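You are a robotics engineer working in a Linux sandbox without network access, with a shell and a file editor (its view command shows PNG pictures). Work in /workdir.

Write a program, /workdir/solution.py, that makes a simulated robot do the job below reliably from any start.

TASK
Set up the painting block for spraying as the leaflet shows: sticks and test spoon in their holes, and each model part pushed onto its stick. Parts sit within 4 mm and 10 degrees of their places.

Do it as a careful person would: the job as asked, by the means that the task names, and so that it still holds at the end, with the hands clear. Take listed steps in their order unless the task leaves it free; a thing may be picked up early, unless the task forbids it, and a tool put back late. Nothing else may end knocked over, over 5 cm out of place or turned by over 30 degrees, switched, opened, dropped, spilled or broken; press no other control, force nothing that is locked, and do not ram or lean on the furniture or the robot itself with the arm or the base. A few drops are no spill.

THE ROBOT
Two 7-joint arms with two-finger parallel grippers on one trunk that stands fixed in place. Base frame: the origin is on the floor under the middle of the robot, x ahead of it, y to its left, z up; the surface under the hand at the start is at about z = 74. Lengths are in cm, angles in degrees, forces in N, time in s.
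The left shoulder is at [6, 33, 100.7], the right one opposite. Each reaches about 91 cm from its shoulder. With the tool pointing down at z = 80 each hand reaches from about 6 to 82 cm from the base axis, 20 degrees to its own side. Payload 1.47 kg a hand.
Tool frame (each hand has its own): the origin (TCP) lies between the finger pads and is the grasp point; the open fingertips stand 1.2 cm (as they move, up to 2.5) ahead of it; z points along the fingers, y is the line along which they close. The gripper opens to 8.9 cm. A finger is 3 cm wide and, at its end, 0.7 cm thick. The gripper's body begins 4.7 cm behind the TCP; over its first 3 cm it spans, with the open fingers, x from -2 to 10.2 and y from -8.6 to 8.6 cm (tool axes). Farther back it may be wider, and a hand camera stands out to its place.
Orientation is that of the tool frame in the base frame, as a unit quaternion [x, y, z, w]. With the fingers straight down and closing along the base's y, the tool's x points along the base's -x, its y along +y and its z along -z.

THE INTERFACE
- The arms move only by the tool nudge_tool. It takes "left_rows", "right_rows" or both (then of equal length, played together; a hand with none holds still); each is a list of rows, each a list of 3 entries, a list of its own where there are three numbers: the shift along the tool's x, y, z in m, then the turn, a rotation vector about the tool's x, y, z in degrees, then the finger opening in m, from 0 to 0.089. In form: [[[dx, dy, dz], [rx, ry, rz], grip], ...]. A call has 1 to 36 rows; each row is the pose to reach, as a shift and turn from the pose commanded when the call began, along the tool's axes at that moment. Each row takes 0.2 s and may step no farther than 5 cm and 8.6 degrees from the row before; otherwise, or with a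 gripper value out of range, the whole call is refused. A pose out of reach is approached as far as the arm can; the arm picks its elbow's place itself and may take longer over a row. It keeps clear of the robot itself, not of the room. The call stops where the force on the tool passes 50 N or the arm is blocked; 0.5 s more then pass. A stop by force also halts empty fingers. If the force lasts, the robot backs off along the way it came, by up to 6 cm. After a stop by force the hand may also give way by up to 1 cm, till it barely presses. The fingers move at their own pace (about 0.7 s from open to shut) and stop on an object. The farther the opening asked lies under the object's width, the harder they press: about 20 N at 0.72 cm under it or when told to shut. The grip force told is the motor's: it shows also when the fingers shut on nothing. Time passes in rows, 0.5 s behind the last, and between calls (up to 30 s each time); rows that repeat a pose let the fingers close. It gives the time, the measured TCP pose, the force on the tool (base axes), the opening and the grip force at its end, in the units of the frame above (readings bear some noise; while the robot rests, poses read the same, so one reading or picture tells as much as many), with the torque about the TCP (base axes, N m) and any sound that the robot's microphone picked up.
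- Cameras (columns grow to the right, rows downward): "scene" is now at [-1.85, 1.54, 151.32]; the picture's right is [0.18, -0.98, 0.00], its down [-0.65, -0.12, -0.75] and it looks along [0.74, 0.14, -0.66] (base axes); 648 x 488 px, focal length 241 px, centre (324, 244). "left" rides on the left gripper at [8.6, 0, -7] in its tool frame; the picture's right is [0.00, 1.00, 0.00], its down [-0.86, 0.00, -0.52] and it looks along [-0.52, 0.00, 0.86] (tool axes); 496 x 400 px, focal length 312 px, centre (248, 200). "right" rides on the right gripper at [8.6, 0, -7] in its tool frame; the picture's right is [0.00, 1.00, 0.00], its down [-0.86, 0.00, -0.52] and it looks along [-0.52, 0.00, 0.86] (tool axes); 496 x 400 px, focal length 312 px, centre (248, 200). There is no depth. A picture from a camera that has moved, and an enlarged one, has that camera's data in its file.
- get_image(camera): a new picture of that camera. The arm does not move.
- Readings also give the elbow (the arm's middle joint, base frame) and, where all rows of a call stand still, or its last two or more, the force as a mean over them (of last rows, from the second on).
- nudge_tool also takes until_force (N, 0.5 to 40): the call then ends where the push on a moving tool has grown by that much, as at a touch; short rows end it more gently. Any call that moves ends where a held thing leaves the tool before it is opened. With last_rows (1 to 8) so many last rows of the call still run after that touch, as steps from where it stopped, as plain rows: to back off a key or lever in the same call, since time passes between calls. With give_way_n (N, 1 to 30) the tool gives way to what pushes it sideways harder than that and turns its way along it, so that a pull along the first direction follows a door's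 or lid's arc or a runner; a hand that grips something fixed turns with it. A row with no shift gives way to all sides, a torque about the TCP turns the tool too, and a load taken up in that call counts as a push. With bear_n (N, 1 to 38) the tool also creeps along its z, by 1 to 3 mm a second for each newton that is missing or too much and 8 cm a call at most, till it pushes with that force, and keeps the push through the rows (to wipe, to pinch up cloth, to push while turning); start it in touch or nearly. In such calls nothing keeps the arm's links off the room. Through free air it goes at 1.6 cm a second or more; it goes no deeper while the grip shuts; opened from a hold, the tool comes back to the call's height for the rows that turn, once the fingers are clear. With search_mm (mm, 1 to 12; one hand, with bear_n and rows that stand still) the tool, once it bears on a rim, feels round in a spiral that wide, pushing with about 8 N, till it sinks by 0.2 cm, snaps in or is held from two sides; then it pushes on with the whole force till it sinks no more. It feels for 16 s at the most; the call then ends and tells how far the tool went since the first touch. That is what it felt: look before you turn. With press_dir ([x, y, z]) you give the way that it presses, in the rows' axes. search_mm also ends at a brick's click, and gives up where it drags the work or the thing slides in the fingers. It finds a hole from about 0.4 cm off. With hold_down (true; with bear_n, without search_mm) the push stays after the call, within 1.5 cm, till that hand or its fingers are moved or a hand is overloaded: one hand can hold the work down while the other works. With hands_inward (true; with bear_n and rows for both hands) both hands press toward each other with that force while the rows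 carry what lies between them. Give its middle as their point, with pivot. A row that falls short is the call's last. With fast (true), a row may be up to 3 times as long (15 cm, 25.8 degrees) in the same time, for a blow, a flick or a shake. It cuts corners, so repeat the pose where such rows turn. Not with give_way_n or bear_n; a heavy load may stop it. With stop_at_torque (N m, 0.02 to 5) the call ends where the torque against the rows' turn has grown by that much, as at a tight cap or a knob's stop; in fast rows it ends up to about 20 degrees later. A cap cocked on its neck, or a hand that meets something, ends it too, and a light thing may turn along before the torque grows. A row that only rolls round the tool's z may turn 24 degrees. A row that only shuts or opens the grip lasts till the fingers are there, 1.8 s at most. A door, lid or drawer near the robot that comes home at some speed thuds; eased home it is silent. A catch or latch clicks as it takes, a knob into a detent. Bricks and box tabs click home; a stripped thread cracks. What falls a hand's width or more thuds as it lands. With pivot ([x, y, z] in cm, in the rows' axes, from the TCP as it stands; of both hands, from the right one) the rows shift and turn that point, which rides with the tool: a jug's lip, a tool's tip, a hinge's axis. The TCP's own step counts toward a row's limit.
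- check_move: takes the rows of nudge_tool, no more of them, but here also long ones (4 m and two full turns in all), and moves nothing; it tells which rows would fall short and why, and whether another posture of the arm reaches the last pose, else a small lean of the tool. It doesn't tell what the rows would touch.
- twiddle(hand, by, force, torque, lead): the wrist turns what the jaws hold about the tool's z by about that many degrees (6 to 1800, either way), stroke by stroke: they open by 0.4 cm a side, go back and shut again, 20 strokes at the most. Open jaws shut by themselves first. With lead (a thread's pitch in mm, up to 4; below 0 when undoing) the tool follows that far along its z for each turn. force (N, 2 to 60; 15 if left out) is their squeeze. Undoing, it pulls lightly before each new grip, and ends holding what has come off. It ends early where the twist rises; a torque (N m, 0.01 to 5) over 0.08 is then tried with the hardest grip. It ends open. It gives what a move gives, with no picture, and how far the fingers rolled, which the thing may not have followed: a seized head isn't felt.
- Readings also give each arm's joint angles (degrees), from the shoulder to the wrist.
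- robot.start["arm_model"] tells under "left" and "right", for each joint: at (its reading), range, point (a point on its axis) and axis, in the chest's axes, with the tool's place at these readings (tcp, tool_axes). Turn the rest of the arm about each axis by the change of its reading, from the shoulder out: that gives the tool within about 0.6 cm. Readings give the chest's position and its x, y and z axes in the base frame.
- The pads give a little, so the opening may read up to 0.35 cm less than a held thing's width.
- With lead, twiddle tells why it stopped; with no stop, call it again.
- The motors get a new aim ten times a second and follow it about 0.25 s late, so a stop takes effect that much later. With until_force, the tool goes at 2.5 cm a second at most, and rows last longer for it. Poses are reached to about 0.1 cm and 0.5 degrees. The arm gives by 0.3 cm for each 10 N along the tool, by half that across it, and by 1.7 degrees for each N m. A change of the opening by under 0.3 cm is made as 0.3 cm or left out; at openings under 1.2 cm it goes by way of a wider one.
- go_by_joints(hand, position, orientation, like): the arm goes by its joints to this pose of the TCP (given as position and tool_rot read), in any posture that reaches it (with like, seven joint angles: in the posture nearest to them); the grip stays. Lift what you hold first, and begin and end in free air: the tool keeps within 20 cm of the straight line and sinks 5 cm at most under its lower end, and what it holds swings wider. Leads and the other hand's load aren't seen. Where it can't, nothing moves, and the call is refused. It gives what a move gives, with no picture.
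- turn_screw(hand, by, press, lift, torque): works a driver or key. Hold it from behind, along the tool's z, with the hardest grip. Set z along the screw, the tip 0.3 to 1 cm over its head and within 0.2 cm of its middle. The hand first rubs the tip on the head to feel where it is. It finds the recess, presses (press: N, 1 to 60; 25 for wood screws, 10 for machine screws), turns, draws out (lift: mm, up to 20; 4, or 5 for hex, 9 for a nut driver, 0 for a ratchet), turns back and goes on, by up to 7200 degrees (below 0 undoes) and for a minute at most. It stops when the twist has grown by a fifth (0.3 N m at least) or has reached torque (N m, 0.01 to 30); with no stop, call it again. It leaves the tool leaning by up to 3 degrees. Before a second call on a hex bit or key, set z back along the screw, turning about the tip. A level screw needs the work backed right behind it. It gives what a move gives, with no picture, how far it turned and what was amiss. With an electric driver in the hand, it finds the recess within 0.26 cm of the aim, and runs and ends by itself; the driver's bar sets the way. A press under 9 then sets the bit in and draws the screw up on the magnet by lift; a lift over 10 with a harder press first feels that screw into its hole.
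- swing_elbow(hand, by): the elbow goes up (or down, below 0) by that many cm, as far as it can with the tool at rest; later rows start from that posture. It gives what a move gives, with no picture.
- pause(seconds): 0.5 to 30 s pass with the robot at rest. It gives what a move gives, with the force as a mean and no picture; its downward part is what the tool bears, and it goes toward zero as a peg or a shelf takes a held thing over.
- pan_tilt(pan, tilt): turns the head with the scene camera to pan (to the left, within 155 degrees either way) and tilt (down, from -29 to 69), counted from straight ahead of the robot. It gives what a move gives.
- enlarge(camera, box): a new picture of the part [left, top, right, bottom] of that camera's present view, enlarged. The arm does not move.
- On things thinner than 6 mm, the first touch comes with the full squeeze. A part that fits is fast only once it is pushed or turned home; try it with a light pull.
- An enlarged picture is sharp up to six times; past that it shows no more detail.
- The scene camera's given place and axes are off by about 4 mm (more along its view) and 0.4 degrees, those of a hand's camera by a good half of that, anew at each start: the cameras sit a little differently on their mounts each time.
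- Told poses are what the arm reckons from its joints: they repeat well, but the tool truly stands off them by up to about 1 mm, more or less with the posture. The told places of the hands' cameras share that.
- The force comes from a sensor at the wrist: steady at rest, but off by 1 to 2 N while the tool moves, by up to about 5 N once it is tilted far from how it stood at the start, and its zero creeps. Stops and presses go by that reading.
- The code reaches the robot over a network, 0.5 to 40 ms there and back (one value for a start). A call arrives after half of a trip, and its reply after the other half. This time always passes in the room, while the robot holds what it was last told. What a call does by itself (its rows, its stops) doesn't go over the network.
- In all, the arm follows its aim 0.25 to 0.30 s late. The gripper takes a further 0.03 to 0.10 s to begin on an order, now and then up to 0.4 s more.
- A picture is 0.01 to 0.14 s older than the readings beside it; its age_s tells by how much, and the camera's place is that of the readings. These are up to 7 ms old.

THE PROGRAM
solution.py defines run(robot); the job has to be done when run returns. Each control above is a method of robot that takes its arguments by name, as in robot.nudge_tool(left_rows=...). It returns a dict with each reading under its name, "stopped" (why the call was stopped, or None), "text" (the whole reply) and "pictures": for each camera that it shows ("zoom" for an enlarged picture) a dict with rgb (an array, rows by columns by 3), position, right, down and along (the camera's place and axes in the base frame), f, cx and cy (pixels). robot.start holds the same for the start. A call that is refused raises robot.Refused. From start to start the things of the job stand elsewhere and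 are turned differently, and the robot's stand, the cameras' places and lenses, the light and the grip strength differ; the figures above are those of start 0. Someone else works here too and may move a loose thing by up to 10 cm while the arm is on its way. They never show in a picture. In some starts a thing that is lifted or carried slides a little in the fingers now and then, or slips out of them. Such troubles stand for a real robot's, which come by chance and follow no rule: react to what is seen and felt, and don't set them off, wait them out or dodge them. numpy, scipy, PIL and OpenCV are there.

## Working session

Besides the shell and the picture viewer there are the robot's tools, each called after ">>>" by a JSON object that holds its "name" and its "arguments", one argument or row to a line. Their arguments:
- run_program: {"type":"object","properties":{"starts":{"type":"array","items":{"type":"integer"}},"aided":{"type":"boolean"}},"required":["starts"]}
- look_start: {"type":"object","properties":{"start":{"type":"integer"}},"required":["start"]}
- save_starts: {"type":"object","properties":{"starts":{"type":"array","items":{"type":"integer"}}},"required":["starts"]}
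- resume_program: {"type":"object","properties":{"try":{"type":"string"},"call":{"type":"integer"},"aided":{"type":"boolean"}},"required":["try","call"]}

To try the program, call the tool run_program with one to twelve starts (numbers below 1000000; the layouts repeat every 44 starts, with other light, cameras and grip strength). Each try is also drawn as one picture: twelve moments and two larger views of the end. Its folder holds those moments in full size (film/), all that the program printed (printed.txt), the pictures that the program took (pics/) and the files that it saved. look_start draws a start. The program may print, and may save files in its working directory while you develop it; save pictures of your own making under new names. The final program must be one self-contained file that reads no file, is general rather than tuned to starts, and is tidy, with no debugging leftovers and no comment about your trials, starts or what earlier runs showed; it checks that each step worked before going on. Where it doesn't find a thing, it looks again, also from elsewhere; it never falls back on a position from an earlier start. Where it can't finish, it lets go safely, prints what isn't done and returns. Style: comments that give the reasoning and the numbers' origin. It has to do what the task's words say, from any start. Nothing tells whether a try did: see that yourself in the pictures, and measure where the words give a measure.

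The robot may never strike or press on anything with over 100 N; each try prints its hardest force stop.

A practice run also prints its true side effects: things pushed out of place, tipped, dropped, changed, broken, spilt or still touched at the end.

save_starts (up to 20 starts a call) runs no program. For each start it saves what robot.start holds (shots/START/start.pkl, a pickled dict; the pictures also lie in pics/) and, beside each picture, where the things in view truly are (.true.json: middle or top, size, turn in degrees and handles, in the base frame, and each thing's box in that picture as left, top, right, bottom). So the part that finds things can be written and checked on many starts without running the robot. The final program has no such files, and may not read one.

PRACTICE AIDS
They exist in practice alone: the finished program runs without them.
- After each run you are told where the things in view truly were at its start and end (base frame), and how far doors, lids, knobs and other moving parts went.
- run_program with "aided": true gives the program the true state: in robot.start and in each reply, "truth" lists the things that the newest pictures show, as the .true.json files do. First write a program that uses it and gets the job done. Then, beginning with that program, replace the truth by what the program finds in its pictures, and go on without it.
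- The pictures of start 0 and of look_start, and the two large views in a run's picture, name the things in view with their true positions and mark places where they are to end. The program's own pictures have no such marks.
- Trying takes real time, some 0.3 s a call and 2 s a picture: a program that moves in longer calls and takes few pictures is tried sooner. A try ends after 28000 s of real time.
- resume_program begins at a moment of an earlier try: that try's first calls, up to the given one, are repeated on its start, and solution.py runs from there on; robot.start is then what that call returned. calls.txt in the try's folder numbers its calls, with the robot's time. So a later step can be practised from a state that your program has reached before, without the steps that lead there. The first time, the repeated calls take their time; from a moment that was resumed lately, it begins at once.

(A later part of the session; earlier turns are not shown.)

```bash
cd /workdir; ls; ls runs | tail -20; wc -l dev/src/*.py; grep -v "TRUE\|^ *$" runs/021_start5/printed.txt | cut -c1-220 | head -150
```

```text
__pycache__
dev
pics
runs
shots
solution.py
start0
017_start19
017_start6
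017_start7
017_start8
018_start1
018_start10
018_start19
018_start8
019_start0
019_start13
019_start3
019_start5
020_start0
020_start13
020_start3
020_start5
021_start0
021_start13
021_start3
021_start5
  274 dev/src/10_shapes.py
  289 dev/src/20_vision.py
  172 dev/src/30_find.py
   88 dev/src/40_room.py
  253 dev/src/50_arm.py
  146 dev/src/60_plan.py
  447 dev/src/70_bench.py
  335 dev/src/80_job.py
 2004 total
[14 30s] mount right [0.11 0.05 0.13] [ 0.04 -0.29  0.43] block [74.94 19.97 73.89] -87.30 true [75.0, 19.9] -87.0
[24 58s] mount left [-0.04 -0.09  0.31] [-0.11  0.28  0.04] block [75.07 19.91 74.1 ] -87.12 true [75.0, 19.9] -87.0
[29 67s] survey [('wheel', 53.0, 6.7, 0), ('wheel', 62.3, 10.3, 0), ('drop ', 79.9, -5.3, 0), ('drop ', 72.6, 0.2, 0), ('cowli', 61.2, 23.9, 0), ('cowli', 64.2, 4.0, 0), ('spinn', 58.4, -0.7, 0), ('spinn', 54.3, 15.9, 0)
[29 67s] LAY 90 inf
[29 67s] LAY 70 2.7160270015522903
[29 67s] PICK tall stick [64.83 42.56 74.6 ] lean 0 left cost 2.7 tilt 32 w 0.6 -> ('TABLE', array([66.16,  7.61, 74.47]), 70) cpu 59
[31 100s]   fixture 0.64 stand [60.71 38.35 74.04] -87.93
[32 100s]   locate tall stick True 0.73 err [0.07 0.1  0.1 ] tilt 1.5/2
[35 103s]   locate tall stick True 0.75 err [0.06 0.11 0.1 ] tilt 1.7/2
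[43 120s]   grip 0.80 w 0.59 d [-0.08 -0.13 -0.02] [-0.06 -0.29  0.06] err [0.14 0.09 0.05] tilt 69.2/70
[45 127s]   touch False left [0.08 0.13 0.06] F [0.1 0.9 2.1] load z 73.82
[56 151s] EXAMINE tall stick [65.93 12.27 75.48] -> [65.93 12.25 74.72] up [-1. -0. -0.] ['0.87', '0.79', '0.83'] err [0.14 0.   0.02] tilt 90.1/90
[56 151s] DRAG tall stick [65.93 12.25 74.65] by [3.   0.15 0.  ] left tip [-1.4   1.5   0.63] x [ 0.97 -0.26  0.  ]
[58 185s]   locate tall stick True 0.87 err [ 0.14  0.   -0.06] tilt 90.1/90
[61 188s]   locate tall stick True 0.87 err [ 0.1   0.04 -0.07] tilt 90.1/90
[62 193s]   touch True left [ 0.02 -0.05  0.37] F [-0.4  0.   0.7] 
[75 218s] EXAMINE tall stick [67.39 12.4  74.68] -> [67.38 12.32 74.75] up [-1.   -0.   -0.01] ['0.87', '0.83', '0.84'] err [ 0.1  -0.03  0.14] tilt 90.3/90
[75 218s] DRAG tall stick [67.38 12.32 74.66] by [1.54 0.08 0.  ] left tip [-1.2   0.    0.64] x [ 1. -0.  0.]
[77 251s]   locate tall stick True 0.85 err [ 0.1  -0.01  0.04] tilt 90.3/90
[80 254s]   locate tall stick True 0.87 err [0.03 0.02 0.03] tilt 90.3/90
[81 259s]   touch True left [ 0.07 -0.    0.37] F [-0.2 -0.2  0.2] 
[94 284s] EXAMINE tall stick [68.07 12.41 74.7 ] -> [68.   12.36 74.79] up [-1.  0. -0.] ['0.87', '0.83', '0.84'] err [ 0.11 -0.09  0.19] tilt 90.2/90
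[94 284s] PICK wheel [62.31 10.32 74.  ] lean 0 left cost 0.1 tilt 5 w 3.4 -> ('TABLE', array([61.1, 11.8, 74. ]), 0) cpu 218
[96 318s]   locate wheel False 0.04 err [ 3.21 -6.58 -0.05] tilt 0.0/0
[96 318s] Trouble: the wheel is not where it should be.
[100 324s]   locate wheel True 0.84 err [0.23 0.05 0.05] tilt 0.0/0
[100 324s]   locate drop tank True 0.81 err [ 0.18  0.02 -0.  ] tilt 0.0/0 yaw 0.4
[100 324s]   locate drop tank True 0.78 err [ 0.06 -0.01 -0.  ] tilt 0.0/0 yaw -0.2
[100 324s]   locate cowling True 0.73 err [-2.83 19.96  0.05] tilt 0.0/0
[100 324s]   locate cowling True 0.72 err [0.2  0.06 0.05] tilt 0.0/0
[100 324s]   locate spinner True 0.68 err [0.18 0.05 0.  ] tilt 0.0/0
[100 324s]   locate spinner True 0.67 err [0.2  0.11 0.  ] tilt 0.0/0
[100 324s]   locate tall stick True 0.84 err [ 0.22 -0.    0.05] tilt 90.2/90
[100 324s] survey [('wheel', 53.0, 6.8, 0), ('drop ', 79.9, -5.3, 0), ('drop ', 72.6, 0.2, 0), ('cowli', 61.2, 24.0, 0), ('cowli', 64.2, 4.1, 0), ('spinn', 58.4, -0.7, 0), ('spinn', 54.3, 15.9, 0), ('tall ', 68.4, 7.7, 9
[100 324s] SEEK wheel
[111 350s] EXAMINE wheel [59.33 16.95 74.73] -> [59.26 16.88 74.82] up [-0.  0.  1.] ['0.58', '0.73', '0.75'] err [ 0.16 -0.02  0.04] tilt 0.0/0
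[111 350s] PICK wheel [59.26 16.88 74.  ] lean 0 left cost 0.0 tilt 0 w 3.4 -> ('TABLE', array([61.1, 11.8, 74. ]), 0) cpu 240
[113 369s]   locate wheel True 0.73 err [ 0.12 -0.06 -0.03] tilt 0.0/0
[116 371s]   locate wheel True 0.80 err [ 0.09 -0.02 -0.  ] tilt 0.0/0
[122 383s]   grip 0.70 w 3.35 d [-0.08 -0.09 -0.05] [-0.17  0.08  0.03] err [ 0.14 -0.05  0.14] tilt 0.3/0
[124 390s]   touch True left [ 0.07 -0.    0.62] F [0.  0.2 0.1] load z 74.09
[129 396s]   locate wheel True 0.78 err [ 0.19  0.03 -0.02] tilt 0.0/0
[129 396s] PICK wheel [61.19 11.83 74.03] lean 0 left cost 0.0 tilt -0 w 3.4 -> ('TABLE', array([61.1, 11.8, 74. ]), 0) cpu 258
[132 418s]   locate wheel True 0.76 err [ 0.19 -0.03 -0.  ] tilt 0.0/0
[135 420s]   locate wheel True 0.80 err [0.16 0.01 0.01] tilt 0.0/0
[142 434s]   grip 0.72 w 3.32 d [-0.12 -0.1  -0.03] [-0.08  0.06 -0.2 ] err [ 0.08 -0.    0.13] tilt 0.3/0
[144 441s]   touch True left [ 0.03 -0.03  0.55] F [ 0.3 -0.5  0.1] load z 74.08
[149 447s]   locate wheel True 0.78 err [ 0.12  0.01 -0.02] tilt 0.0/0
[149 447s] PICK wheel [61.12 11.81 74.03] lean 0 left cost 0.0 tilt 0 w 3.4 -> ('TABLE', array([61.1, 11.8, 74. ]), 0) cpu 274
[151 462s]   locate wheel True 0.79 err [ 0.12 -0.02  0.  ] tilt 0.0/0
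[154 465s]   locate wheel True 0.78 err [ 0.09 -0.02  0.04] tilt 0.0/0
[160 473s]   grip 0.71 w 3.32 d [ 0.03 -0.09 -0.  ] [ 0.14  0.14 -0.21] err [0.12 0.01 0.07] tilt 0.2/0
[162 480s]   touch True left [0.05 0.06 0.67] F [0.2 0.1 0.2] load z 74.11
[167 486s]   locate wheel True 0.79 err [ 0.2   0.01 -0.02] tilt 0.0/0
[167 486s] PICK wheel [61.2  11.91 74.03] lean 0 left cost 0.0 tilt 0 w 3.4 -> ('TABLE', array([61.1, 11.8, 74. ]), 0) cpu 294
[169 503s]   locate wheel True 0.79 err [0.2  0.01 0.  ] tilt 0.0/0
[172 506s]   locate wheel True 0.77 err [ 0.17 -0.02  0.03] tilt 0.0/0
[178 514s]   grip 0.72 w 3.32 d [ 0.05 -0.04 -0.02] [ 0.02 -0.08  0.01] err [ 0.06 -0.06  0.12] tilt 0.7/1
[180 522s]   touch True left [ 0.03 -0.07  0.69] F [0.8 0.  0.2] load z 74.13
[185 527s]   locate wheel True 0.78 err [ 0.13  0.05 -0.02] tilt 0.0/0
[185 527s] PICK wheel [61.23 11.75 74.03] lean 0 left cost 0.0 tilt 0 w 3.4 -> ('TABLE', array([61.1, 11.8, 74. ]), 0) cpu 316
[187 548s]   locate wheel True 0.79 err [0.15 0.05 0.  ] tilt 0.0/0
[190 550s]   locate wheel True 0.78 err [0.1  0.03 0.03] tilt 0.0/0
[196 558s]   grip 0.71 w 3.32 d [-0.02 -0.06 -0.04] [ 0.06 -0.25 -0.16] err [ 0.15 -0.    0.07] tilt 0.3/0
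[198 566s]   touch True left [0.07 0.03 0.67] F [0.6 0.3 0.6] load z 74.09
[204 573s]   locate wheel True 0.78 err [ 0.12  0.03 -0.02] tilt 0.0/0
[204 573s] PICK wheel [61.22 11.83 74.03] lean 0 left cost 0.0 tilt 0 w 3.4 -> ('TABLE', array([61.1, 11.8, 74. ]), 0) cpu 337
[206 592s]   locate wheel True 0.78 err [0.11 0.02 0.  ] tilt 0.0/0
[209 595s]   locate wheel True 0.76 err [ 0.08 -0.01  0.02] tilt 0.0/0
[215 603s]   grip 0.72 w 3.27 d [-0.02 -0.04 -0.04] [ 0.05 -0.18 -0.21] err [ 0.15 -0.05  0.04] tilt 0.4/0
[217 610s]   touch True left [0.09 0.03 0.64] F [0.4 0.  0.1] load z 74.09
[222 616s]   locate wheel True 0.78 err [ 0.1   0.02 -0.02] tilt 0.0/0
[222 616s] PICK wheel [61.2  11.82 74.03] lean 0 left cost 0.0 tilt 0 w 3.4 -> ('TABLE', array([61.1, 11.8, 74. ]), 0) cpu 357
[224 635s]   locate wheel True 0.79 err [ 0.09 -0.01  0.  ] tilt 0.0/0
[227 638s]   locate wheel True 0.77 err [ 0.06 -0.03  0.03] tilt 0.0/0
[233 646s]   grip 0.72 w 3.27 d [ 0.02 -0.03 -0.01] [ 0.05 -0.23 -0.16] err [ 0.09 -0.06  0.08] tilt 0.3/0
[235 653s]   touch True left [-0.04 -0.03  0.73] F [ 0.6 -0.1  0.3] load z 74.10
[240 658s]   locate wheel True 0.78 err [ 0.11  0.03 -0.02] tilt 0.0/0
[240 658s] PICK wheel [61.11 11.73 74.03] lean 0 left cost 0.0 tilt 0 w 3.4 -> ('TABLE', array([61.1, 11.8, 74. ]), 0) cpu 374
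[242 675s]   locate wheel True 0.79 err [ 0.11  0.03 -0.  ] tilt 0.0/0
[245 677s]   locate wheel True 0.78 err [0.08 0.02 0.03] tilt 0.0/0
[249 682s]    >> nudge_tool stopped in row 6 (left hand): the held thing left the tool; the commanded pose is now the measured one F [0.3, -0.1, -0.1] w 0.0
[249 684s] Trouble: the wheel has left the fingers.
[255 693s]   locate wheel True 0.84 err [0.24 0.04 0.05] tilt 0.0/0
[255 693s]   locate drop tank True 0.81 err [ 0.2   0.01 -0.  ] tilt 0.0/0 yaw 0.2
[255 693s]   locate drop tank True 0.79 err [ 0.07 -0.03 -0.  ] tilt 0.0/0 yaw -0.2
[255 693s]   locate cowling True 0.72 err [-2.81 19.95  0.05] tilt 0.0/0
[255 693s]   locate cowling True 0.72 err [0.21 0.04 0.05] tilt 0.0/0
[255 693s]   locate spinner True 0.67 err [0.18 0.04 0.  ] tilt 0.0/0
[255 693s]   locate spinner True 0.66 err [0.22 0.11 0.  ] tilt 0.0/0
[255 693s]   locate tall stick True 0.83 err [ 0.23 -0.02  0.05] tilt 90.2/90
[255 693s] survey [('wheel', 53.0, 6.7, 0), ('drop ', 79.9, -5.3, 0), ('drop ', 72.6, 0.2, 0), ('cowli', 61.2, 24.0, 0), ('cowli', 64.2, 4.0, 0), ('spinn', 58.4, -0.7, 0), ('spinn', 54.3, 15.9, 0), ('tall ', 68.4, 7.6, 9
[255 693s] SEEK wheel
[267 723s] EXAMINE wheel [64.08  9.33 74.83] -> [64.11  9.3  74.89] up [ 0.  0. -1.] ['0.56', '0.78', '0.72'] err [0.11 0.   0.18] tilt 180.0/180
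[267 723s] DRAG tall stick [68.11 12.43 74.65] by [-0.87 -0.5   0.  ] left tip [-0.07  2.4   0.65] x [-0. -1.  0.]
[271 760s]   locate tall stick True 0.83 err [ 0.1  -0.05  0.04] tilt 90.2/90
[274 763s]   locate tall stick True 0.81 err [ 0.09 -0.01  0.04] tilt 90.2/90
[275 767s]   touch True left [0.01 0.01 0.32] F [ 0.4 -0.2  0.3] 
[287 792s] EXAMINE tall stick [67.57 12.29 74.71] -> [67.6  12.34 74.77] up [-1.  0. -0.] ['0.87', '0.83', '0.85'] err [ 0.11 -0.01  0.17] tilt 90.2/90
[287 792s] PICK wheel [64.11  9.3  75.57] lean 180 right cost 15.3 tilt -54 w 3.4 -> ('TABLE', array([59.46, 11.17, 75.7 ]), 90) cpu 469
[291 832s]   locate wheel True 0.54 err [-0.07  0.12  0.11] tilt 180.0/180
[294 835s]   locate wheel True 0.66 err [-0.13  0.08  0.09] tilt 180.0/180
[302 850s]   grip 0.71 w 3.35 d [ 0.02 -0.06  0.12] [-0.06 -0.56 -0.08] err [-0.09  0.08 -0.16] tilt 89.7/90
[304 858s]   touch True left [-0.02  0.02  0.55] F [0.3 0.2 1.4] load z 75.67
[318 890s] EXAMINE wheel [60.04 10.89 75.67] -> [60.19 10.65 75.75] up [-1.  0. -0.] ['0.74', '0.67', '0.74'] err [ 0.11 -0.05  0.05] tilt 90.0/90
[318 890s] PICK tall stick [67.87  7.55 74.67] lean 90 left cost 38.0 tilt -0 w 0.6 -> ('TABLE', array([78.22, 36.39, 74.65]), 90) cpu 495
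[321 918s]   locate tall stick True 0.84 err [0.11 0.04 0.04] tilt 90.2/90
[324 922s]   locate tall stick True 0.89 err [0.1  0.07 0.04] tilt 90.2/90
[330 932s]   grip 0.84 w 0.57 d [ 0.04 -0.08 -0.03] [0.   0.06 0.01] err [ 0.11  0.11 -0.06] tilt 91.2/91
[332 939s]   touch True left [-0.01  0.01  0.52] F [ 0.7 -0.1 -0.2] load z 74.48
[344 962s] EXAMINE tall stick [75.79 40.58 74.48] -> [75.82 40.47 74.82] up [-1. -0. -0.] ['0.87', '0.84', '0.84'] err [ 0.1  -0.07  0.22] tilt 90.1/90
[344 962s] PICK wheel [59.56 11.02 75.7 ] lean 90 left cost 8.6 tilt 18 w 3.4 -> ('TABLE', array([62.1, 12.8, 74. ]), 25) cpu 562
[346 995s]   locate wheel True 0.83 err [ 0.15 -0.1   0.02] tilt 90.0/90
[349 998s]   locate wheel True 0.82 err [ 0.18 -0.09  0.03] tilt 90.0/90
[356 1011s]   grip 0.73 w 3.35 d [-0.18  0.05 -0.1 ] [-0.31  0.02  0.46] err [ 0.04 -0.12  0.07] tilt 25.1/25
[358 1018s]   touch True left [ 0.04 -0.04  1.23] F [ 0.7 -0.6  0.3] load z 74.61
[370 1042s] EXAMINE wheel [62.35 13.06 75.28] -> [62.17 12.34 74.76] up [ 0. -0.  1.] ['0.62', '0.76', '0.79'] err [ 0.17 -0.06 -0.03] tilt 0.0/0
[370 1042s] PICK tall stick [78.2  36.3  74.67] lean 90 left cost 10.3 tilt -36 w 1.3 -> ('stand', 'tall stick 4') cpu 581
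[374 1065s]   locate tall stick True 0.88 err [0.09 0.01 0.04] tilt 90.1/90
[377 1068s]   locate tall stick True 0.88 err [0.06 0.06 0.04] tilt 90.1/90
[384 1082s]   fixture 0.00 stand [60.75 38.2  74.05] -88.25
[385 1082s]   grip 0.72 w 1.27 d [0.03 0.12 0.06] [-0.16  0.44  0.11] err [0.08 0.05 0.03] tilt 0.8/1
[388 1085s]   hole 0.58 [60.7  38.47 74.05]
[389 1085s]   grip 0.76 w 1.27 d [ 0.01 -0.04 -0.02] [ 0.    0.1  -0.16] err [ 0.09  0.05 -0.02] tilt 0.1/0
[391 1094s]   touch True left [ 0.06 -0.02  0.75] F [ 1.8 -0.5  0.5] load z 74.60
[392 1094s]   touch False left [-0.02  0.03 -0.03] F [ 2.4 -1.6  0.2] load z 74.57
[397 1100s]   locate tall stick True 0.70 err [0.1  0.15 0.08] tilt 3.2/3
[397 1100s] LAY 90 inf
[397 1100s] LAY 70 2.1231419368775066
[397 1100s] PICK tall stick [64.79 42.79 74.64] lean 3 left cost 2.1 tilt 33 w 0.6 -> ('TABLE', array([66.15,  7.61, 74.48]), 70) cpu 597
[399 1113s]   fixture 0.68 stand [60.74 38.28 74.01] -88.07
[400 1113s]   locate tall stick True 0.75 err [0.14 0.03 0.02] tilt 3.3/3
[403 1115s]   locate tall stick True 0.76 err [0.1  0.06 0.01] tilt 3.4/3
[410 1130s]   grip 0.81 w 0.59 d [-0.07 -0.16 -0.03] [-0.    0.06  0.03] err [ 0.15  0.1  -0.02] tilt 70.1/70
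[412 1137s]   touch False left [0.06 0.02 0.05] F [1.  0.5 2.2] load z 74.03
[422 1159s] EXAMINE tall stick [65.97 12.09 75.64] -> [65.67 12.2  74.73] up [-1. -0. -0.] ['0.87', '0.82', '0.82'] err [ 0.09 -0.05  0.02] tilt 90.2/90
[422 1159s] DRAG tall stick [65.67 12.2  74.65] by [3.25 0.16 0.  ] left tip [-0.95 -2.05  0.63] x [0.71 0.71 0.  ]
Traceback (most recent call last):
  File "solution.py", line 1998, in run
    job.work()
    ~~~~~~~~^^
  File "solution.py", line 2162, in _work
    elif m[1] > 19: j.persist(C)
                    ~~~~~~~~~^^^
  File "solution.py", line 1967, in persist
    return step(*arguments)
  File "solution.py", line 2152, in C
    if abs(v) > 6.8: t = _dr(j, t, [-np.sign(v) * (abs(v) - 6.6) * j.block.pose[:3, 1]])
                         ~~~^^^^^^^^^^^^^^^^^^^^^^^^^^^^^^^^^^^^^^^^^^^^^^^^^^^^^^^^^^^^
  File "solution.py", line 2134, in _dr
```

```bash
cd /workdir/dev; cat src/10_shapes.py src/20_vision.py
```

```text
"""Sets up the painting block for spraying, in the order of its leaflet.

Things are found by fitting the outlines of simple solid models to the pictures:
roughly with the head camera, finely with the camera of the hand that works.
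Lengths are in cm, angles in degrees, forces in N; a pose is a 4 x 4 matrix.
"""
import copy
import functools
import itertools
from collections import Counter, namedtuple

import cv2
import numpy as np
from scipy.spatial import ConvexHull
from scipy.spatial.transform import Rotation

TABLE = 74.0  # height of the work surface, from the robot's description
X, Y, Z = np.eye(3)


# --------------------------------------------------------------------- poses

def shift(by):
    by = np.asarray(by, float)
    pose = np.zeros(by.shape[:-1] + (4, 4)) + np.eye(4)
    pose[..., :3, 3] = by
    return pose


def turn(axis, degrees=1.0):
    vector = np.asarray(degrees, float)[..., None] * axis
    pose = shift(0 * vector)
    matrices = Rotation.from_rotvec(vector.reshape(-1, 3), degrees=True).as_matrix()
    pose[..., :3, :3] = matrices.reshape(vector.shape + (3,))
    return pose


def motion(values):
    """The pose for a shift and a rotation vector, given as six numbers."""
    return shift(values[:3]) @ turn(values[3:6])


def upright(x, y, z, yaw=0.0):
    return shift([x, y, z]) @ turn(Z, yaw)


def about(point, change):
    """A change of pose, with its turn taken about a point."""
    return shift(point) @ change @ shift(-point)


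def apply(pose, points):
    """Points given in a pose's frame, in the frame that the pose is given in."""
    return np.asarray(points, float) @ pose[:3, :3].T + pose[:3, 3]


def origin(pose):
    return pose[..., :3, 3]


def yaw_of(pose):
    return np.degrees(np.arctan2(pose[1, 0], pose[0, 0]))


def lean_of(pose):
    return np.degrees(np.arccos(np.clip(pose[2, 2], -1, 1)))


def stands(pose):
    return lean_of(pose) < 20


def rotvec(pose):
    return Rotation.from_matrix(pose[..., :3, :3]).as_rotvec(degrees=True)


def wrap(degrees):
    return (degrees + 180) % 360 - 180


def length(vectors):
    return np.linalg.norm(vectors, axis=-1)


inverse = np.linalg.inv


# -------------------------------------------------------------------- shapes
# All sizes of the things were measured in enlarged pictures of them.

class Solid:
    """A convex piece of a thing. Its tone is a key of TONES, or 'mask' if it only hides others."""

    def __init__(self, points, tone=None):
        hull = ConvexHull(points)
        self.points = hull.points[hull.vertices]
        self.planes = np.unique(hull.equations.round(5), axis=0)
        self.middle = (self.points.min(0) + self.points.max(0)) / 2
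        self.radius = length(self.points - self.middle).max()
        self.tone = tone

    def gap(self, point):
        """About how far outside it a point is."""
        return (self.planes @ [*point, 1]).max()


def lathe(profile, tone=None, pose=np.eye(4)):
    """The solid that a list of (height, radius) sweeps round the z axis."""
    angles = np.radians(np.arange(0, 360, 15))
    points = [(r * np.cos(a), r * np.sin(a), h) for h, r in profile for a in angles]
    return Solid(apply(pose, points), tone)


def rod(radius, bottom, top, tone=None, at=(0, 0)):
    return lathe([(bottom, radius), (top, radius)], tone, shift([*at, 0]))


def box(xs, ys, zs, tone=None):
    return Solid(list(itertools.product(xs, ys, zs)), tone)


def stick_solids(top, colour):
    """The ends are pieces of their own, so that they weigh enough in a fit."""
    return [rod(.65, 3.6, 6.0, colour), rod(.3, .4, top - .4, 'wood'),
            lathe([(0, .13), (.36, .3), (.5, .3)], 'wood'),
            lathe([(top - .5, .3), (top - .15, .3), (top, .2)], 'wood')]


def spoon_solids():
    sections = ((7.7, .33, .04, -.22), (8.3, .8, .18, -.27), (9.4, 1.2, .28, -.35),
                (10.65, 1.03, .26, -.31), (11.42, .48, .09, -.2))  # height, half width, rim, keel
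    bowl = [(side * x, y, h) for h, w, rim, keel in sections
            for x, y in ((w, rim), (w, rim - .1), (0, keel)) for side in (1, -1)]
    return [Solid(bowl, 'grey'), rod(.3, .4, 8.0, 'grey'), lathe([(0, .13), (.36, .3), (.5, .3)], 'grey')]


def hole_marks(at, top, ring=None):
    """The mouth of a hole, and the coloured ring round it."""
    return [rod(.31, top + .01, top + .02, 'dark', at)] + ([rod(.86, top, top + .01, ring, at)] if ring else [])


# A way to hold a thing: the point between the pads, the width there, the lowest height that the
# pads may cover, how much less it is liked, and the turn from closing along the thing's y.
Hold = namedtuple('Hold', 'point width floor cost spin', defaults=(0, 0))


class Kind:
    """A kind of thing. Its frame has the origin at the middle of its lower end and z up; a tank's
    tail and the width of the spoon's bowl lie along x. Its first solid is its bulk.

    `falls` are the turns (axis, degrees) in which it may come to rest; `socket` is how deep
    a stick goes into it, None for what goes into a hole itself."""

    def __init__(self, name, solids, holds, falls, socket=None, keyed=False):
        self.name, self.holds, self.socket, self.keyed = name, holds, socket, keyed
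        self.solids = solids + (hole_marks((0, 0), solids[0].points[:, 2].min() - .02) if socket else [])
        self.points = np.vstack([solid.points for solid in solids])
        self.height = self.points[:, 2].max()
        self.size = 2 * length(self.points - self.height / 2 * Z).max()
        self.stances = [self.settled(turn(*fall) @ shift(-solids[0].middle * Z), 0) for fall in falls]
        self.flat_stances = [stance for stance, (_, angle) in zip(self.stances, falls) if angle % 90 == 0]

    def lowest(self, pose):
        """The height of the lowest point. A tank has a flat to stand on, which its solid leaves out."""
        return pose[2, 3] if stands(pose) else apply(pose, self.points)[:, 2].min()

    def on_end(self, pose):
        """Whether it is round and has its axis upright, so that its turn doesn't matter."""
        return not self.keyed and abs(pose[2, 2]) > .94

    def settled(self, pose, level):
        return shift((level - self.lowest(pose)) * Z) @ pose


SHAFT = .6
BY_COLLAR, BY_FOOT = Hold(5.3 * Z, 1.3, 3.0, 5), Hold(1.6 * Z, SHAFT, 1.6)  # the foot is for a stick that lies
ENDS_AND_SIDE = ((Y, 0), (Y, 90), (Y, 180))
SLANTS = (0, *range(20, 161, 10))  # a long thing may drop into a hole, lean on something or lie flat

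TALL = Kind('tall stick', stick_solids(12.5, 'red'),
            [Hold(8.9 * Z, SHAFT, 8.4), Hold(9.5 * Z, SHAFT, 6.3, 3), BY_COLLAR, BY_FOOT],
            [(Y, a) for a in SLANTS])
SHORT = Kind('short stick', stick_solids(8.5, 'yellow'),
             [Hold(7.1 * Z, SHAFT, 6.25), Hold(7.3 * Z, SHAFT, 6.6, .7), Hold(7.45 * Z, SHAFT, 6.95, 1.4),
              BY_COLLAR, BY_FOOT], [(Y, a) for a in SLANTS])
SPOON = Kind('test spoon', spoon_solids(),
             [Hold(9.6 * Z, .63, 8.3), Hold(10 * Z, .63, 9.1, 1.6), Hold(10.4 * Z, .63, 9.95, 3.3),
              Hold(9.6 * Z, 2.35, 8.3, 4, 90), Hold(9.6 * Z, 2.35, 7, 6, 90),
              Hold(5.3 * Z, SHAFT, 3.0, 9, 90), BY_FOOT._replace(spin=90)],
             [(side * X, a) for a in SLANTS for side in (1, -1)][1:], keyed=True)
TANK = Kind('drop tank', [
    lathe([(-3.85, .21), (-3.45, .7), (-2.5, 1.08), (-1.43, 1.17), (1.06, 1.17), (2.53, .73), (3.88, .12)],
          'olive', shift(1.06 * Z) @ turn(Y, 90)),
    rod(.28, 2.1, 2.35, None, (-1.27, 0))],
    [Hold(1.06 * Z + x * X, 2.32, .2, 3 * abs(x)) for x in (0, -1.1, 1.1)] + [Hold(1.06 * Z, 7.73, .15, 7, 90)],
    [(X, roll) for roll in range(0, 360, 30)], 1.57, keyed=True)
COWLING = Kind('cowling', [
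    lathe([(0, 1.9), (1.52, 1.9), (2.3, 1.48)], 'grey'),
    rod(1.25, 2.3, 2.31, 'dark'),
    lathe([(2.3, .44), (2.5, .3)], 'white')], [Hold(.9 * Z, 3.8, .2)], ENDS_AND_SIDE, 1.53)
WHEEL = Kind('wheel', [
    lathe([(0, 1.3), (.28, 1.7), (1.17, 1.7), (1.47, 1.3)], 'dark'),
    lathe([(1.47, .9), (1.57, .8)], 'white')], [Hold(.72 * Z, 3.4, .2)], ENDS_AND_SIDE, 1.18)
SPINNER = Kind('spinner', [
    lathe([(0, 1.3), (1.12, 1.3), (2.0, 1.0), (2.66, .5), (2.8, .08)], 'white')],
    [Hold(.7 * Z, 2.6, .2)], ((Y, 0), (Y, 90), (Y, 108)), 1.53)
PARTS = (TANK, COWLING, WHEEL, SPINNER)
KINDS = (TALL, SHORT, SPOON) + PARTS

# The block's frame: origin on the table under its middle, x toward the white hole.
BLOCK_TOP, BLOCK_HOLE_DEPTH = 3.6, 2.8
RED_HOLES = [(u, 3.0) for u in (-10.0, -4.2, 1.6, 7.4)]
YELLOW_HOLES = [(u, -3.0) for u, _ in RED_HOLES]
WHITE_HOLE = (11.2, 0.0)
RINGS = ([(at, 'red') for at in RED_HOLES] + [(at, 'yellow') for at in YELLOW_HOLES]
         + [(WHITE_HOLE, 'white')])
BLOCK = [box((-12.9, 12.9), (-5.7, 5.7), (0, 1.6), 'dark'),
         box((-12.6, 12.6), (-5.4, 5.4), (1.6, BLOCK_TOP), 'wood')]
BLOCK += [mark for at, tone in RINGS for mark in hole_marks(at, BLOCK_TOP, tone)]

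# The stand holds the sticks and the spoon in 3 x 3 holes.
STAND_TOP, STAND_HOLE_DEPTH, PITCH = 2.6, 2.0, 4.2
STAND_HOLES = ([(TALL, (PITCH * i, PITCH * j)) for i, j in ((1, 0), (1, 1), (0, 1), (-1, 1))]
               + [(SHORT, (PITCH * i, PITCH * j)) for i, j in ((1, -1), (0, -1), (-1, -1), (-1, 0))]
               + [(SPOON, (0, 0))])
STAND = [box((-6, 6), (-6, 6), (0, STAND_TOP - .02)),
         box((-6, 6), (-6, 6), (STAND_TOP - .02, STAND_TOP))]
STAND += [mark for _, at in STAND_HOLES for mark in hole_marks(at, STAND_TOP)]

# The leaflet is an A3 card that leans back by 30 degrees; origin at the middle of its foot.
LEAFLET = [Solid(apply(turn(Y, 30), box((0, .1), (-21, 21), (0, 29.7)).points), 'white')]


# The hand, in the tool frame. Its camera's place is that of the robot's description.
WIDE = 8.88
HAND_CAMERA = np.array([[0, -.8557, -.5175, 8.6], [1, 0, 0, 0], [0, -.5175, .8557, -7], [0, 0, 0, 1]])
DOWN = np.diag([-1.0, 1, -1, 1])
PAD_HALF, PAD_CORNER, PAD_THICK, TIP, PALM = 1.6, .4, .7, 2.5, -4.7


def fingertip(opening):
    """How far the fingertips stand ahead of the TCP: they swing back as they open."""
    return np.interp(opening, (2.5, 5, WIDE), (TIP, 2.4, 1.2))


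def finger_boxes(opening):
    """(xs, ys, zs) of the pad, its backing, the knuckle and the links of both fingers."""
    tip, half = fingertip(opening), opening / 2
    pieces = [(PAD_HALF, (half, half + PAD_THICK), (tip - 3.75, tip)),
              (.85, (half + PAD_THICK, half + 1.2), (tip - 3.75, tip - 1)),
              (1.4, (half + .3, half + 1.7), (tip - 5.4, tip - 3.6)),
              (.8, (half + .3, half + 3.4), (tip - 6.0, tip - 4.8)),
              (.8, (half + .3, min(half + 5, 8.6)), (-8, tip - 6.0))]
    return [((-x, x), sorted(side * y for y in ys), zs) for x, ys, zs in pieces for side in (1, -1)]


BODY_BOXES = [((-2, 2.7), (-5.1, 5.1), (-8, PALM)), ((-3.5, 3.7), (-5.1, 5.1), (-15, -8)),
              ((-5.5, -3), (-1.7, 1.7), (-11.6, -8)), ((3.5, 8), (-1.2, 1.2), (-12, -8.5)),
              ((7.3, 10.8), (-1.3, 1.3), (-9.6, -6.3))]


def open_fingertips():
    """The exact ends of the wide open fingers: a plate with round corners under a smaller rubber
    pad. Masks cover where they join the rest of the hand."""
    layers = ((0, .12, .27), (.2, 0, .37), (.69, 0, .37))  # depth, inset, corner radius
    solids = []
    for side in (1, -1):
        points = [(end * (1.58 - inset - r + r * np.cos(a)), side * (WIDE / 2 + depth), z)
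                  for depth, inset, r in layers for end in (1, -1) for a in np.radians([0, 30, 60, 90])
                  for z in (-2.4, 1.2 - inset - r + r * np.sin(a))]
        solids += [Solid(points, 'dark'),
                   box((-1.7, 1.7), (4.4 * side, 5.3 * side), (-2.6, -1.6), 'mask'),
                   box((-1.7, 1.7), (4.6 * side, 5.3 * side), (-2.6, -.3), 'mask')]
    return solids


# ------------------------------------------------------------------ pictures

def ramp(value, low, high):
    return np.clip((value - low) / (high - low), 0, 1)


def greyness(rg, gb):
    return ramp(np.hypot(rg, gb), .55, .35)


# How well a spot suits a colour, from 0 to 1, given log(R/G), log(G/B) and the log of how
# much brighter it is than the other side of the edge. Ratios don't depend on the exposure,
# and the ramps are wide enough for the cameras' colour casts.
TONES = {
    None: lambda rg, gb, step: 1 + 0 * rg,
    'red': lambda rg, gb, step: ramp(rg - np.maximum(gb, 0), .12, .3),
    'yellow': lambda rg, gb, step: ramp(gb - 1.5 * np.abs(rg), .05, .3),
    'wood': lambda rg, gb, step: ramp(rg + gb, 0, .15),
    'olive': lambda rg, gb, step: ramp(gb - rg, .08, .2) * ramp(gb, -.04, .06) * ramp(rg, -.55, -.35),
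    'white': lambda rg, gb, step: greyness(rg, gb) * ramp(step, -.25, .2),
    'grey': lambda rg, gb, step: greyness(rg, gb),
    'dark': lambda rg, gb, step: ramp(step, 0, -.2),
}


class Camera:
    """A pinhole camera. `hiding` lists the (solids, pose) that may cover things from it."""

    def __init__(self, pose, f, centre, size, hiding=()):
        self.pose, self.f, self.hiding = pose, f, list(hiding)
        self.centre, self.size = np.asarray(centre, float), np.asarray(size)
        self.eye, self.axes = origin(pose), pose[:3, :3].T

    def project(self, points):
        local = (points - self.eye) @ self.axes.T
        return self.centre + self.f * local[..., :2] / np.maximum(local[..., 2:], .5)

    def scale(self, point):
        """Pixels per cm at a point."""
        return self.f / max((point - self.eye) @ self.axes[2], .5)

    def on_plane(self, pixels, point, normal=Z):
        rays = (pixels - self.centre) / self.f @ self.axes[:2] + self.axes[2]
        return self.eye + rays * ((point - self.eye) @ normal / (rays @ normal))[..., None]

    def shows(self, pixels):
        return np.all((pixels >= 3) & (pixels <= self.size - 3), axis=-1)


class View(Camera):
    """A picture with the camera that took it."""

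    def __init__(self, raw, pose, f, centre, hiding=()):
        super().__init__(pose, f, centre, raw.shape[1::-1], hiding)
        self.raw = raw
        self.rgb = cv2.GaussianBlur(raw.astype(np.float32), (0, 0), .7)

    @classmethod
    def of(cls, picture, mount=np.eye(4)):
        """`mount` leads from the camera's told pose to its true one."""
        pose = shift(picture['position'])
        pose[:3, :3] = np.transpose([picture['right'], picture['down'], picture['along']])
        return cls(np.ascontiguousarray(picture['rgb']), pose @ mount, picture['f'],
                   (picture['cx'], picture['cy']))

    def shrunk(self, factor):
        if factor > .8:
            return self
        raw = cv2.resize(self.raw, None, fx=factor, fy=factor, interpolation=cv2.INTER_AREA)
        return View(raw, self.pose, self.f * factor, self.centre * factor, self.hiding)

    def moved(self, change):
        """The same picture, had the camera and all that it saw stood elsewhere."""
        hiding = [(solids, change @ pose) for solids, pose in self.hiding]
        return View(self.raw, change @ self.pose, self.f, self.centre, hiding)

    def behind(self, bodies):
        view = copy.copy(self)
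        view.hiding = self.hiding + bodies
        return view

    def sample(self, pixels):
        """The colours at a 2-d array of places in the picture (a pixel's middle is at +0.5)."""
        return cv2.remap(self.rgb, (pixels - .5).astype(np.float32), None, cv2.INTER_LINEAR,
                         borderMode=cv2.BORDER_REPLICATE)


def ratios(rgb):
    logs = np.log(rgb + 8)  # the offset keeps the grain of dark areas from counting as colour
    return logs[..., 0] - logs[..., 1], logs[..., 1] - logs[..., 2], logs.mean(-1)


def contrast(change, rgb):
    """The size of a change of colour. Hue counts more than brightness, which shading alters."""
    r, g, b = np.moveaxis(change, -1, 0)
    size = np.sqrt(((r + g + b) / 3) ** 2 + 3 * (r - g) ** 2 + 3 * (g - b) ** 2)
    return size / (rgb.mean(-1) + 40)


def covered(eye, points, bodies):
    """Which points lie behind or inside one of the (solids, pose), seen from the eye."""
    hidden = np.zeros(len(points), bool)
    for solids, pose in bodies:
        back = inverse(pose)
        start, rays = apply(back, eye), (points - eye) @ back[:3, :3].T
        reach = length(rays)
        rays = rays / reach[:, None]
        for solid in solids:
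            to_middle = solid.middle - start
            near = np.flatnonzero(to_middle @ to_middle - (rays @ to_middle) ** 2 < solid.radius ** 2)
            if len(near):
                # Clip each ray by the solid's faces, drawn in a little so that it can't hide itself.
                gap = solid.planes[:, :3] @ start + solid.planes[:, 3] + .004
                rate = rays[near] @ solid.planes[:, :3].T + 1e-9
                enter = np.where(rate < 0, -gap / rate, 0).max(1)
                leave = np.where(rate > 0, -gap / rate, np.inf).min(1)
                hidden[near] |= enter < np.minimum(leave, reach[near] - .05)
    return hidden


Outline = namedtuple('Outline', 'points pixels normals piece seen')


def outline(view, solids, pose):
    """Points along the visible outline of each solid, and the share of it that is in view."""
    points, normals, piece = [], [], []
    for index, solid in enumerate(solids):
        if solid.tone == 'mask':
            continue
        corners = apply(pose, solid.points)
        pixels = view.project(corners)
        ring = cv2.convexHull(pixels.astype(np.float32), returnPoints=False)[:, 0]
        ring = np.append(ring, ring[0])
        sides = np.diff(pixels[ring], axis=0)
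        run = np.append(0, np.cumsum(length(sides)))
        count = int(np.clip(4 * np.sqrt(run[-1]), 8, 120))  # small pieces get more than their share
        at = (np.arange(count) + .5) * run[-1] / count
        side = np.clip(np.searchsorted(run, at) - 1, 0, len(sides) - 1)
        size = length(sides[side])[:, None] + 1e-9
        part = (at - run[side])[:, None] / size
        points.append(corners[ring[side]] * (1 - part) + corners[ring[side + 1]] * part)
        normals.append(sides[side][:, ::-1] * [1, -1] / size)
        piece.append(np.full(count, index))
    points, normals, piece = map(np.concatenate, (points, normals, piece))
    pixels = view.project(points)
    outer = ~covered(view.eye, points, [(solids, pose)])
    keep = outer & view.shows(pixels) & ~covered(view.eye, points, view.hiding)
    return Outline(points[keep], pixels[keep], normals[keep], piece[keep],
                   keep.sum() / max(outer.sum(), 1))


def support(view, solids, edge, moves=np.zeros((1, 2))):
    """For each move of an outline in the picture and each of its points: how clearly an edge
    runs there in the right direction with the right colour inside, from 0 to 1."""
    if not len(edge.points):
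        return np.zeros((len(moves), 1))
    at = edge.pixels + moves[:, None]
    across, along = 1.6 * edge.normals, 1.6 * edge.normals[:, ::-1] * [1, -1]
    inner, outer = view.sample(at - across), view.sample(at + across)
    mean = (inner + outer) / 2
    clear = contrast(inner - outer, mean) - contrast(view.sample(at - along) - view.sample(at + along), mean)
    clear = np.maximum(clear, 0)
    result = clear / (clear + .08)  # .08 is a few times the grain
    rg, gb, light = ratios(inner)
    step = light - ratios(outer)[2]
    for index in np.unique(edge.piece):
        own = edge.piece == index
        result[:, own] *= TONES[solids[index].tone](rg[:, own], gb[:, own], step[:, own])
    return result


def in_sight(edge):
    """Whether enough of an outline is in view to judge by, from 0 to 1."""
    return max(ramp(edge.seen, .1, .4), ramp(len(edge.points), 60, 120))


def score(view, solids, pose):
    """How well a picture bears out a thing at a pose; a thing mostly out of view counts less."""
    view = view.shrunk(20 / view.scale(origin(pose)))
    edge = outline(view, solids, pose)
    return support(view, solids, edge).mean() * in_sight(edge)


def search(view, solids, poses, reach, normal=Z, detail=12):
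    """Slides each pose up to `reach` along a plane, in a picture of `detail` pixels per cm;
    returns the best score and its pose."""
    view = view.shrunk(detail / view.scale(apply(poses[0], solids[0].middle)))
    best = (0.0, poses[0])
    for pose in poses:
        edge = outline(view, solids, pose)
        if len(edge.points) > 10:
            middle = apply(pose, solids[0].middle)
            steps = int(np.ceil(reach * view.scale(middle) / 2))
            moves = 2.0 * np.mgrid[-steps:steps + 1, -steps:steps + 1].reshape(2, -1).T
            scores = support(view, solids, edge, moves).mean(1) * in_sight(edge)
            if scores.max() > best[0]:
                moved = view.on_plane(view.project(middle) + moves[scores.argmax()], middle, normal)
                best = (scores.max(), shift(moved - middle) @ pose)
    return best


def edge_offsets(view, solids, edge, reach):
    """How far along its normal the likeliest edge lies from each outline point, and its weight."""
    steps = np.arange(-np.ceil(reach) - 2.5, np.ceil(reach) + 2.6, .5)
    colours = view.sample(edge.pixels[:, None] + steps[:, None] * edge.normals[:, None])
    inner, outer, steps = colours[:, :-8], colours[:, 8:], steps[4:-4]
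    strength = contrast(colours[:, 3:-5] - colours[:, 5:-3], colours.mean(1, keepdims=True))
    before, after = np.roll(strength, 1, 1), np.roll(strength, -1, 1)
    weight = (strength >= before) * (strength > after) * strength ** 2 / (strength ** 2 + .05 ** 2)
    weight[:, [0, -1]] = 0
    rg, gb, light = ratios(inner)
    step = light - ratios(outer)[2]
    for index in np.unique(edge.piece):
        own = edge.piece == index
        weight[own] *= .15 + .85 * TONES[solids[index].tone](rg[own], gb[own], step[own])
    pick = np.arange(len(weight)), (weight * np.exp(-(steps / reach) ** 2)).argmax(1)
    bend = np.maximum(2 * strength - before - after, 1e-6)[pick]
    return steps[pick[1]] + np.clip(.25 * (after - before)[pick] / bend, -.25, .25), weight[pick]


def adjust(scenes, state, spread, reach):
    """Draws outlines onto the edges within `reach` of them by changing a vector of unknowns.

    A scene is (view, solids, function from the unknowns to the solids' pose); `spread` tells
    how far from zero each unknown is expected to be."""
    spread = np.maximum(spread, 1e-4)
    for narrowing in (1, 1, .6, .4, .25, .2):
        matrix, pull = np.diag(spread ** -2.0), -state / spread ** 2
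        for view, solids, posed in scenes:
            pose = posed(state)
            edge = outline(view, solids, pose)
            if len(edge.points) < 10:
                continue
            scale = view.scale(edge.points.mean(0))
            window = max(reach * narrowing * scale, 1.5)
            offsets, weight = edge_offsets(view, solids, edge, window)
            # An edge is good to half a pixel and a model to 0.2 mm, but neighbouring points
            # share their errors, so about five of them count as one.
            weight /= 5 * (.5 ** 2 + (.02 * scale) ** 2) * (1 + (2.5 * offsets / window) ** 2)
            own = apply(inverse(pose), edge.points)
            slopes = np.array([((view.project(apply(posed(state + step), own)) - edge.pixels)
                                * edge.normals).sum(1) / .01 for step in .01 * np.eye(len(state))])
            matrix += (slopes * weight) @ slopes.T
            pull += (slopes * weight) @ offsets
        state = state + np.linalg.solve(matrix, pull)
    return state


def fit(views, solids, pose, spread, frame=None, prior=None, reach=.3):
    """Refines a pose. `spread` is how far it may be from `prior`, along and about `frame`'s axes."""
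    prior = pose if prior is None else prior
    frame = shift(origin(prior)) if frame is None else frame
    rest = inverse(frame) @ prior
    change = inverse(frame) @ pose @ inverse(rest)

    def posed(state):
        return frame @ motion(state) @ rest

    scenes = [(view, solids, posed) for view in views]
    return posed(adjust(scenes, np.append(origin(change), rotvec(change)), spread, reach))


def evidence(views, solids, pose):
    """A finer measure than score, to choose between fits: the share of the outline that has a clear
    edge within about 0.3 mm, over the quarter that chance gives. What is hidden earns nothing."""
    total = 0
    for view in views:
        edge = outline(view, solids, pose)
        if len(edge.points) >= 10:
            window = max(.05 * view.scale(edge.points.mean(0)), 1.5)
            offsets, weight = edge_offsets(view, solids, edge, window)
            total += (np.mean(weight * np.exp(-2 * (offsets / window) ** 2)) - .25) * edge.seen
    return total / len(views)


def likeliest(views, solids, poses, count):
    return sorted(poses, key=lambda pose: -sum(score(view, solids, pose) for view in views))[:count]


def best_fit(views, solids, prior, spread, frame, starts):
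    """Like fit, but from the likeliest few of several starts (motions in `frame`), since a fit
    may catch on the wrong side of a thin stick or on the dots of the cardboard."""
    poses = [frame @ motion(np.array(start, float)) @ inverse(frame) @ prior for start in starts]
    small = [view.shrunk(20 / view.scale(origin(prior))) for view in views]
    poses = [fit(views, solids, pose, spread, frame, prior, .15)
             for pose in [prior] + likeliest(small, solids, poses, 4)]
    return max(poses, key=lambda pose: evidence(views, solids, pose))
```

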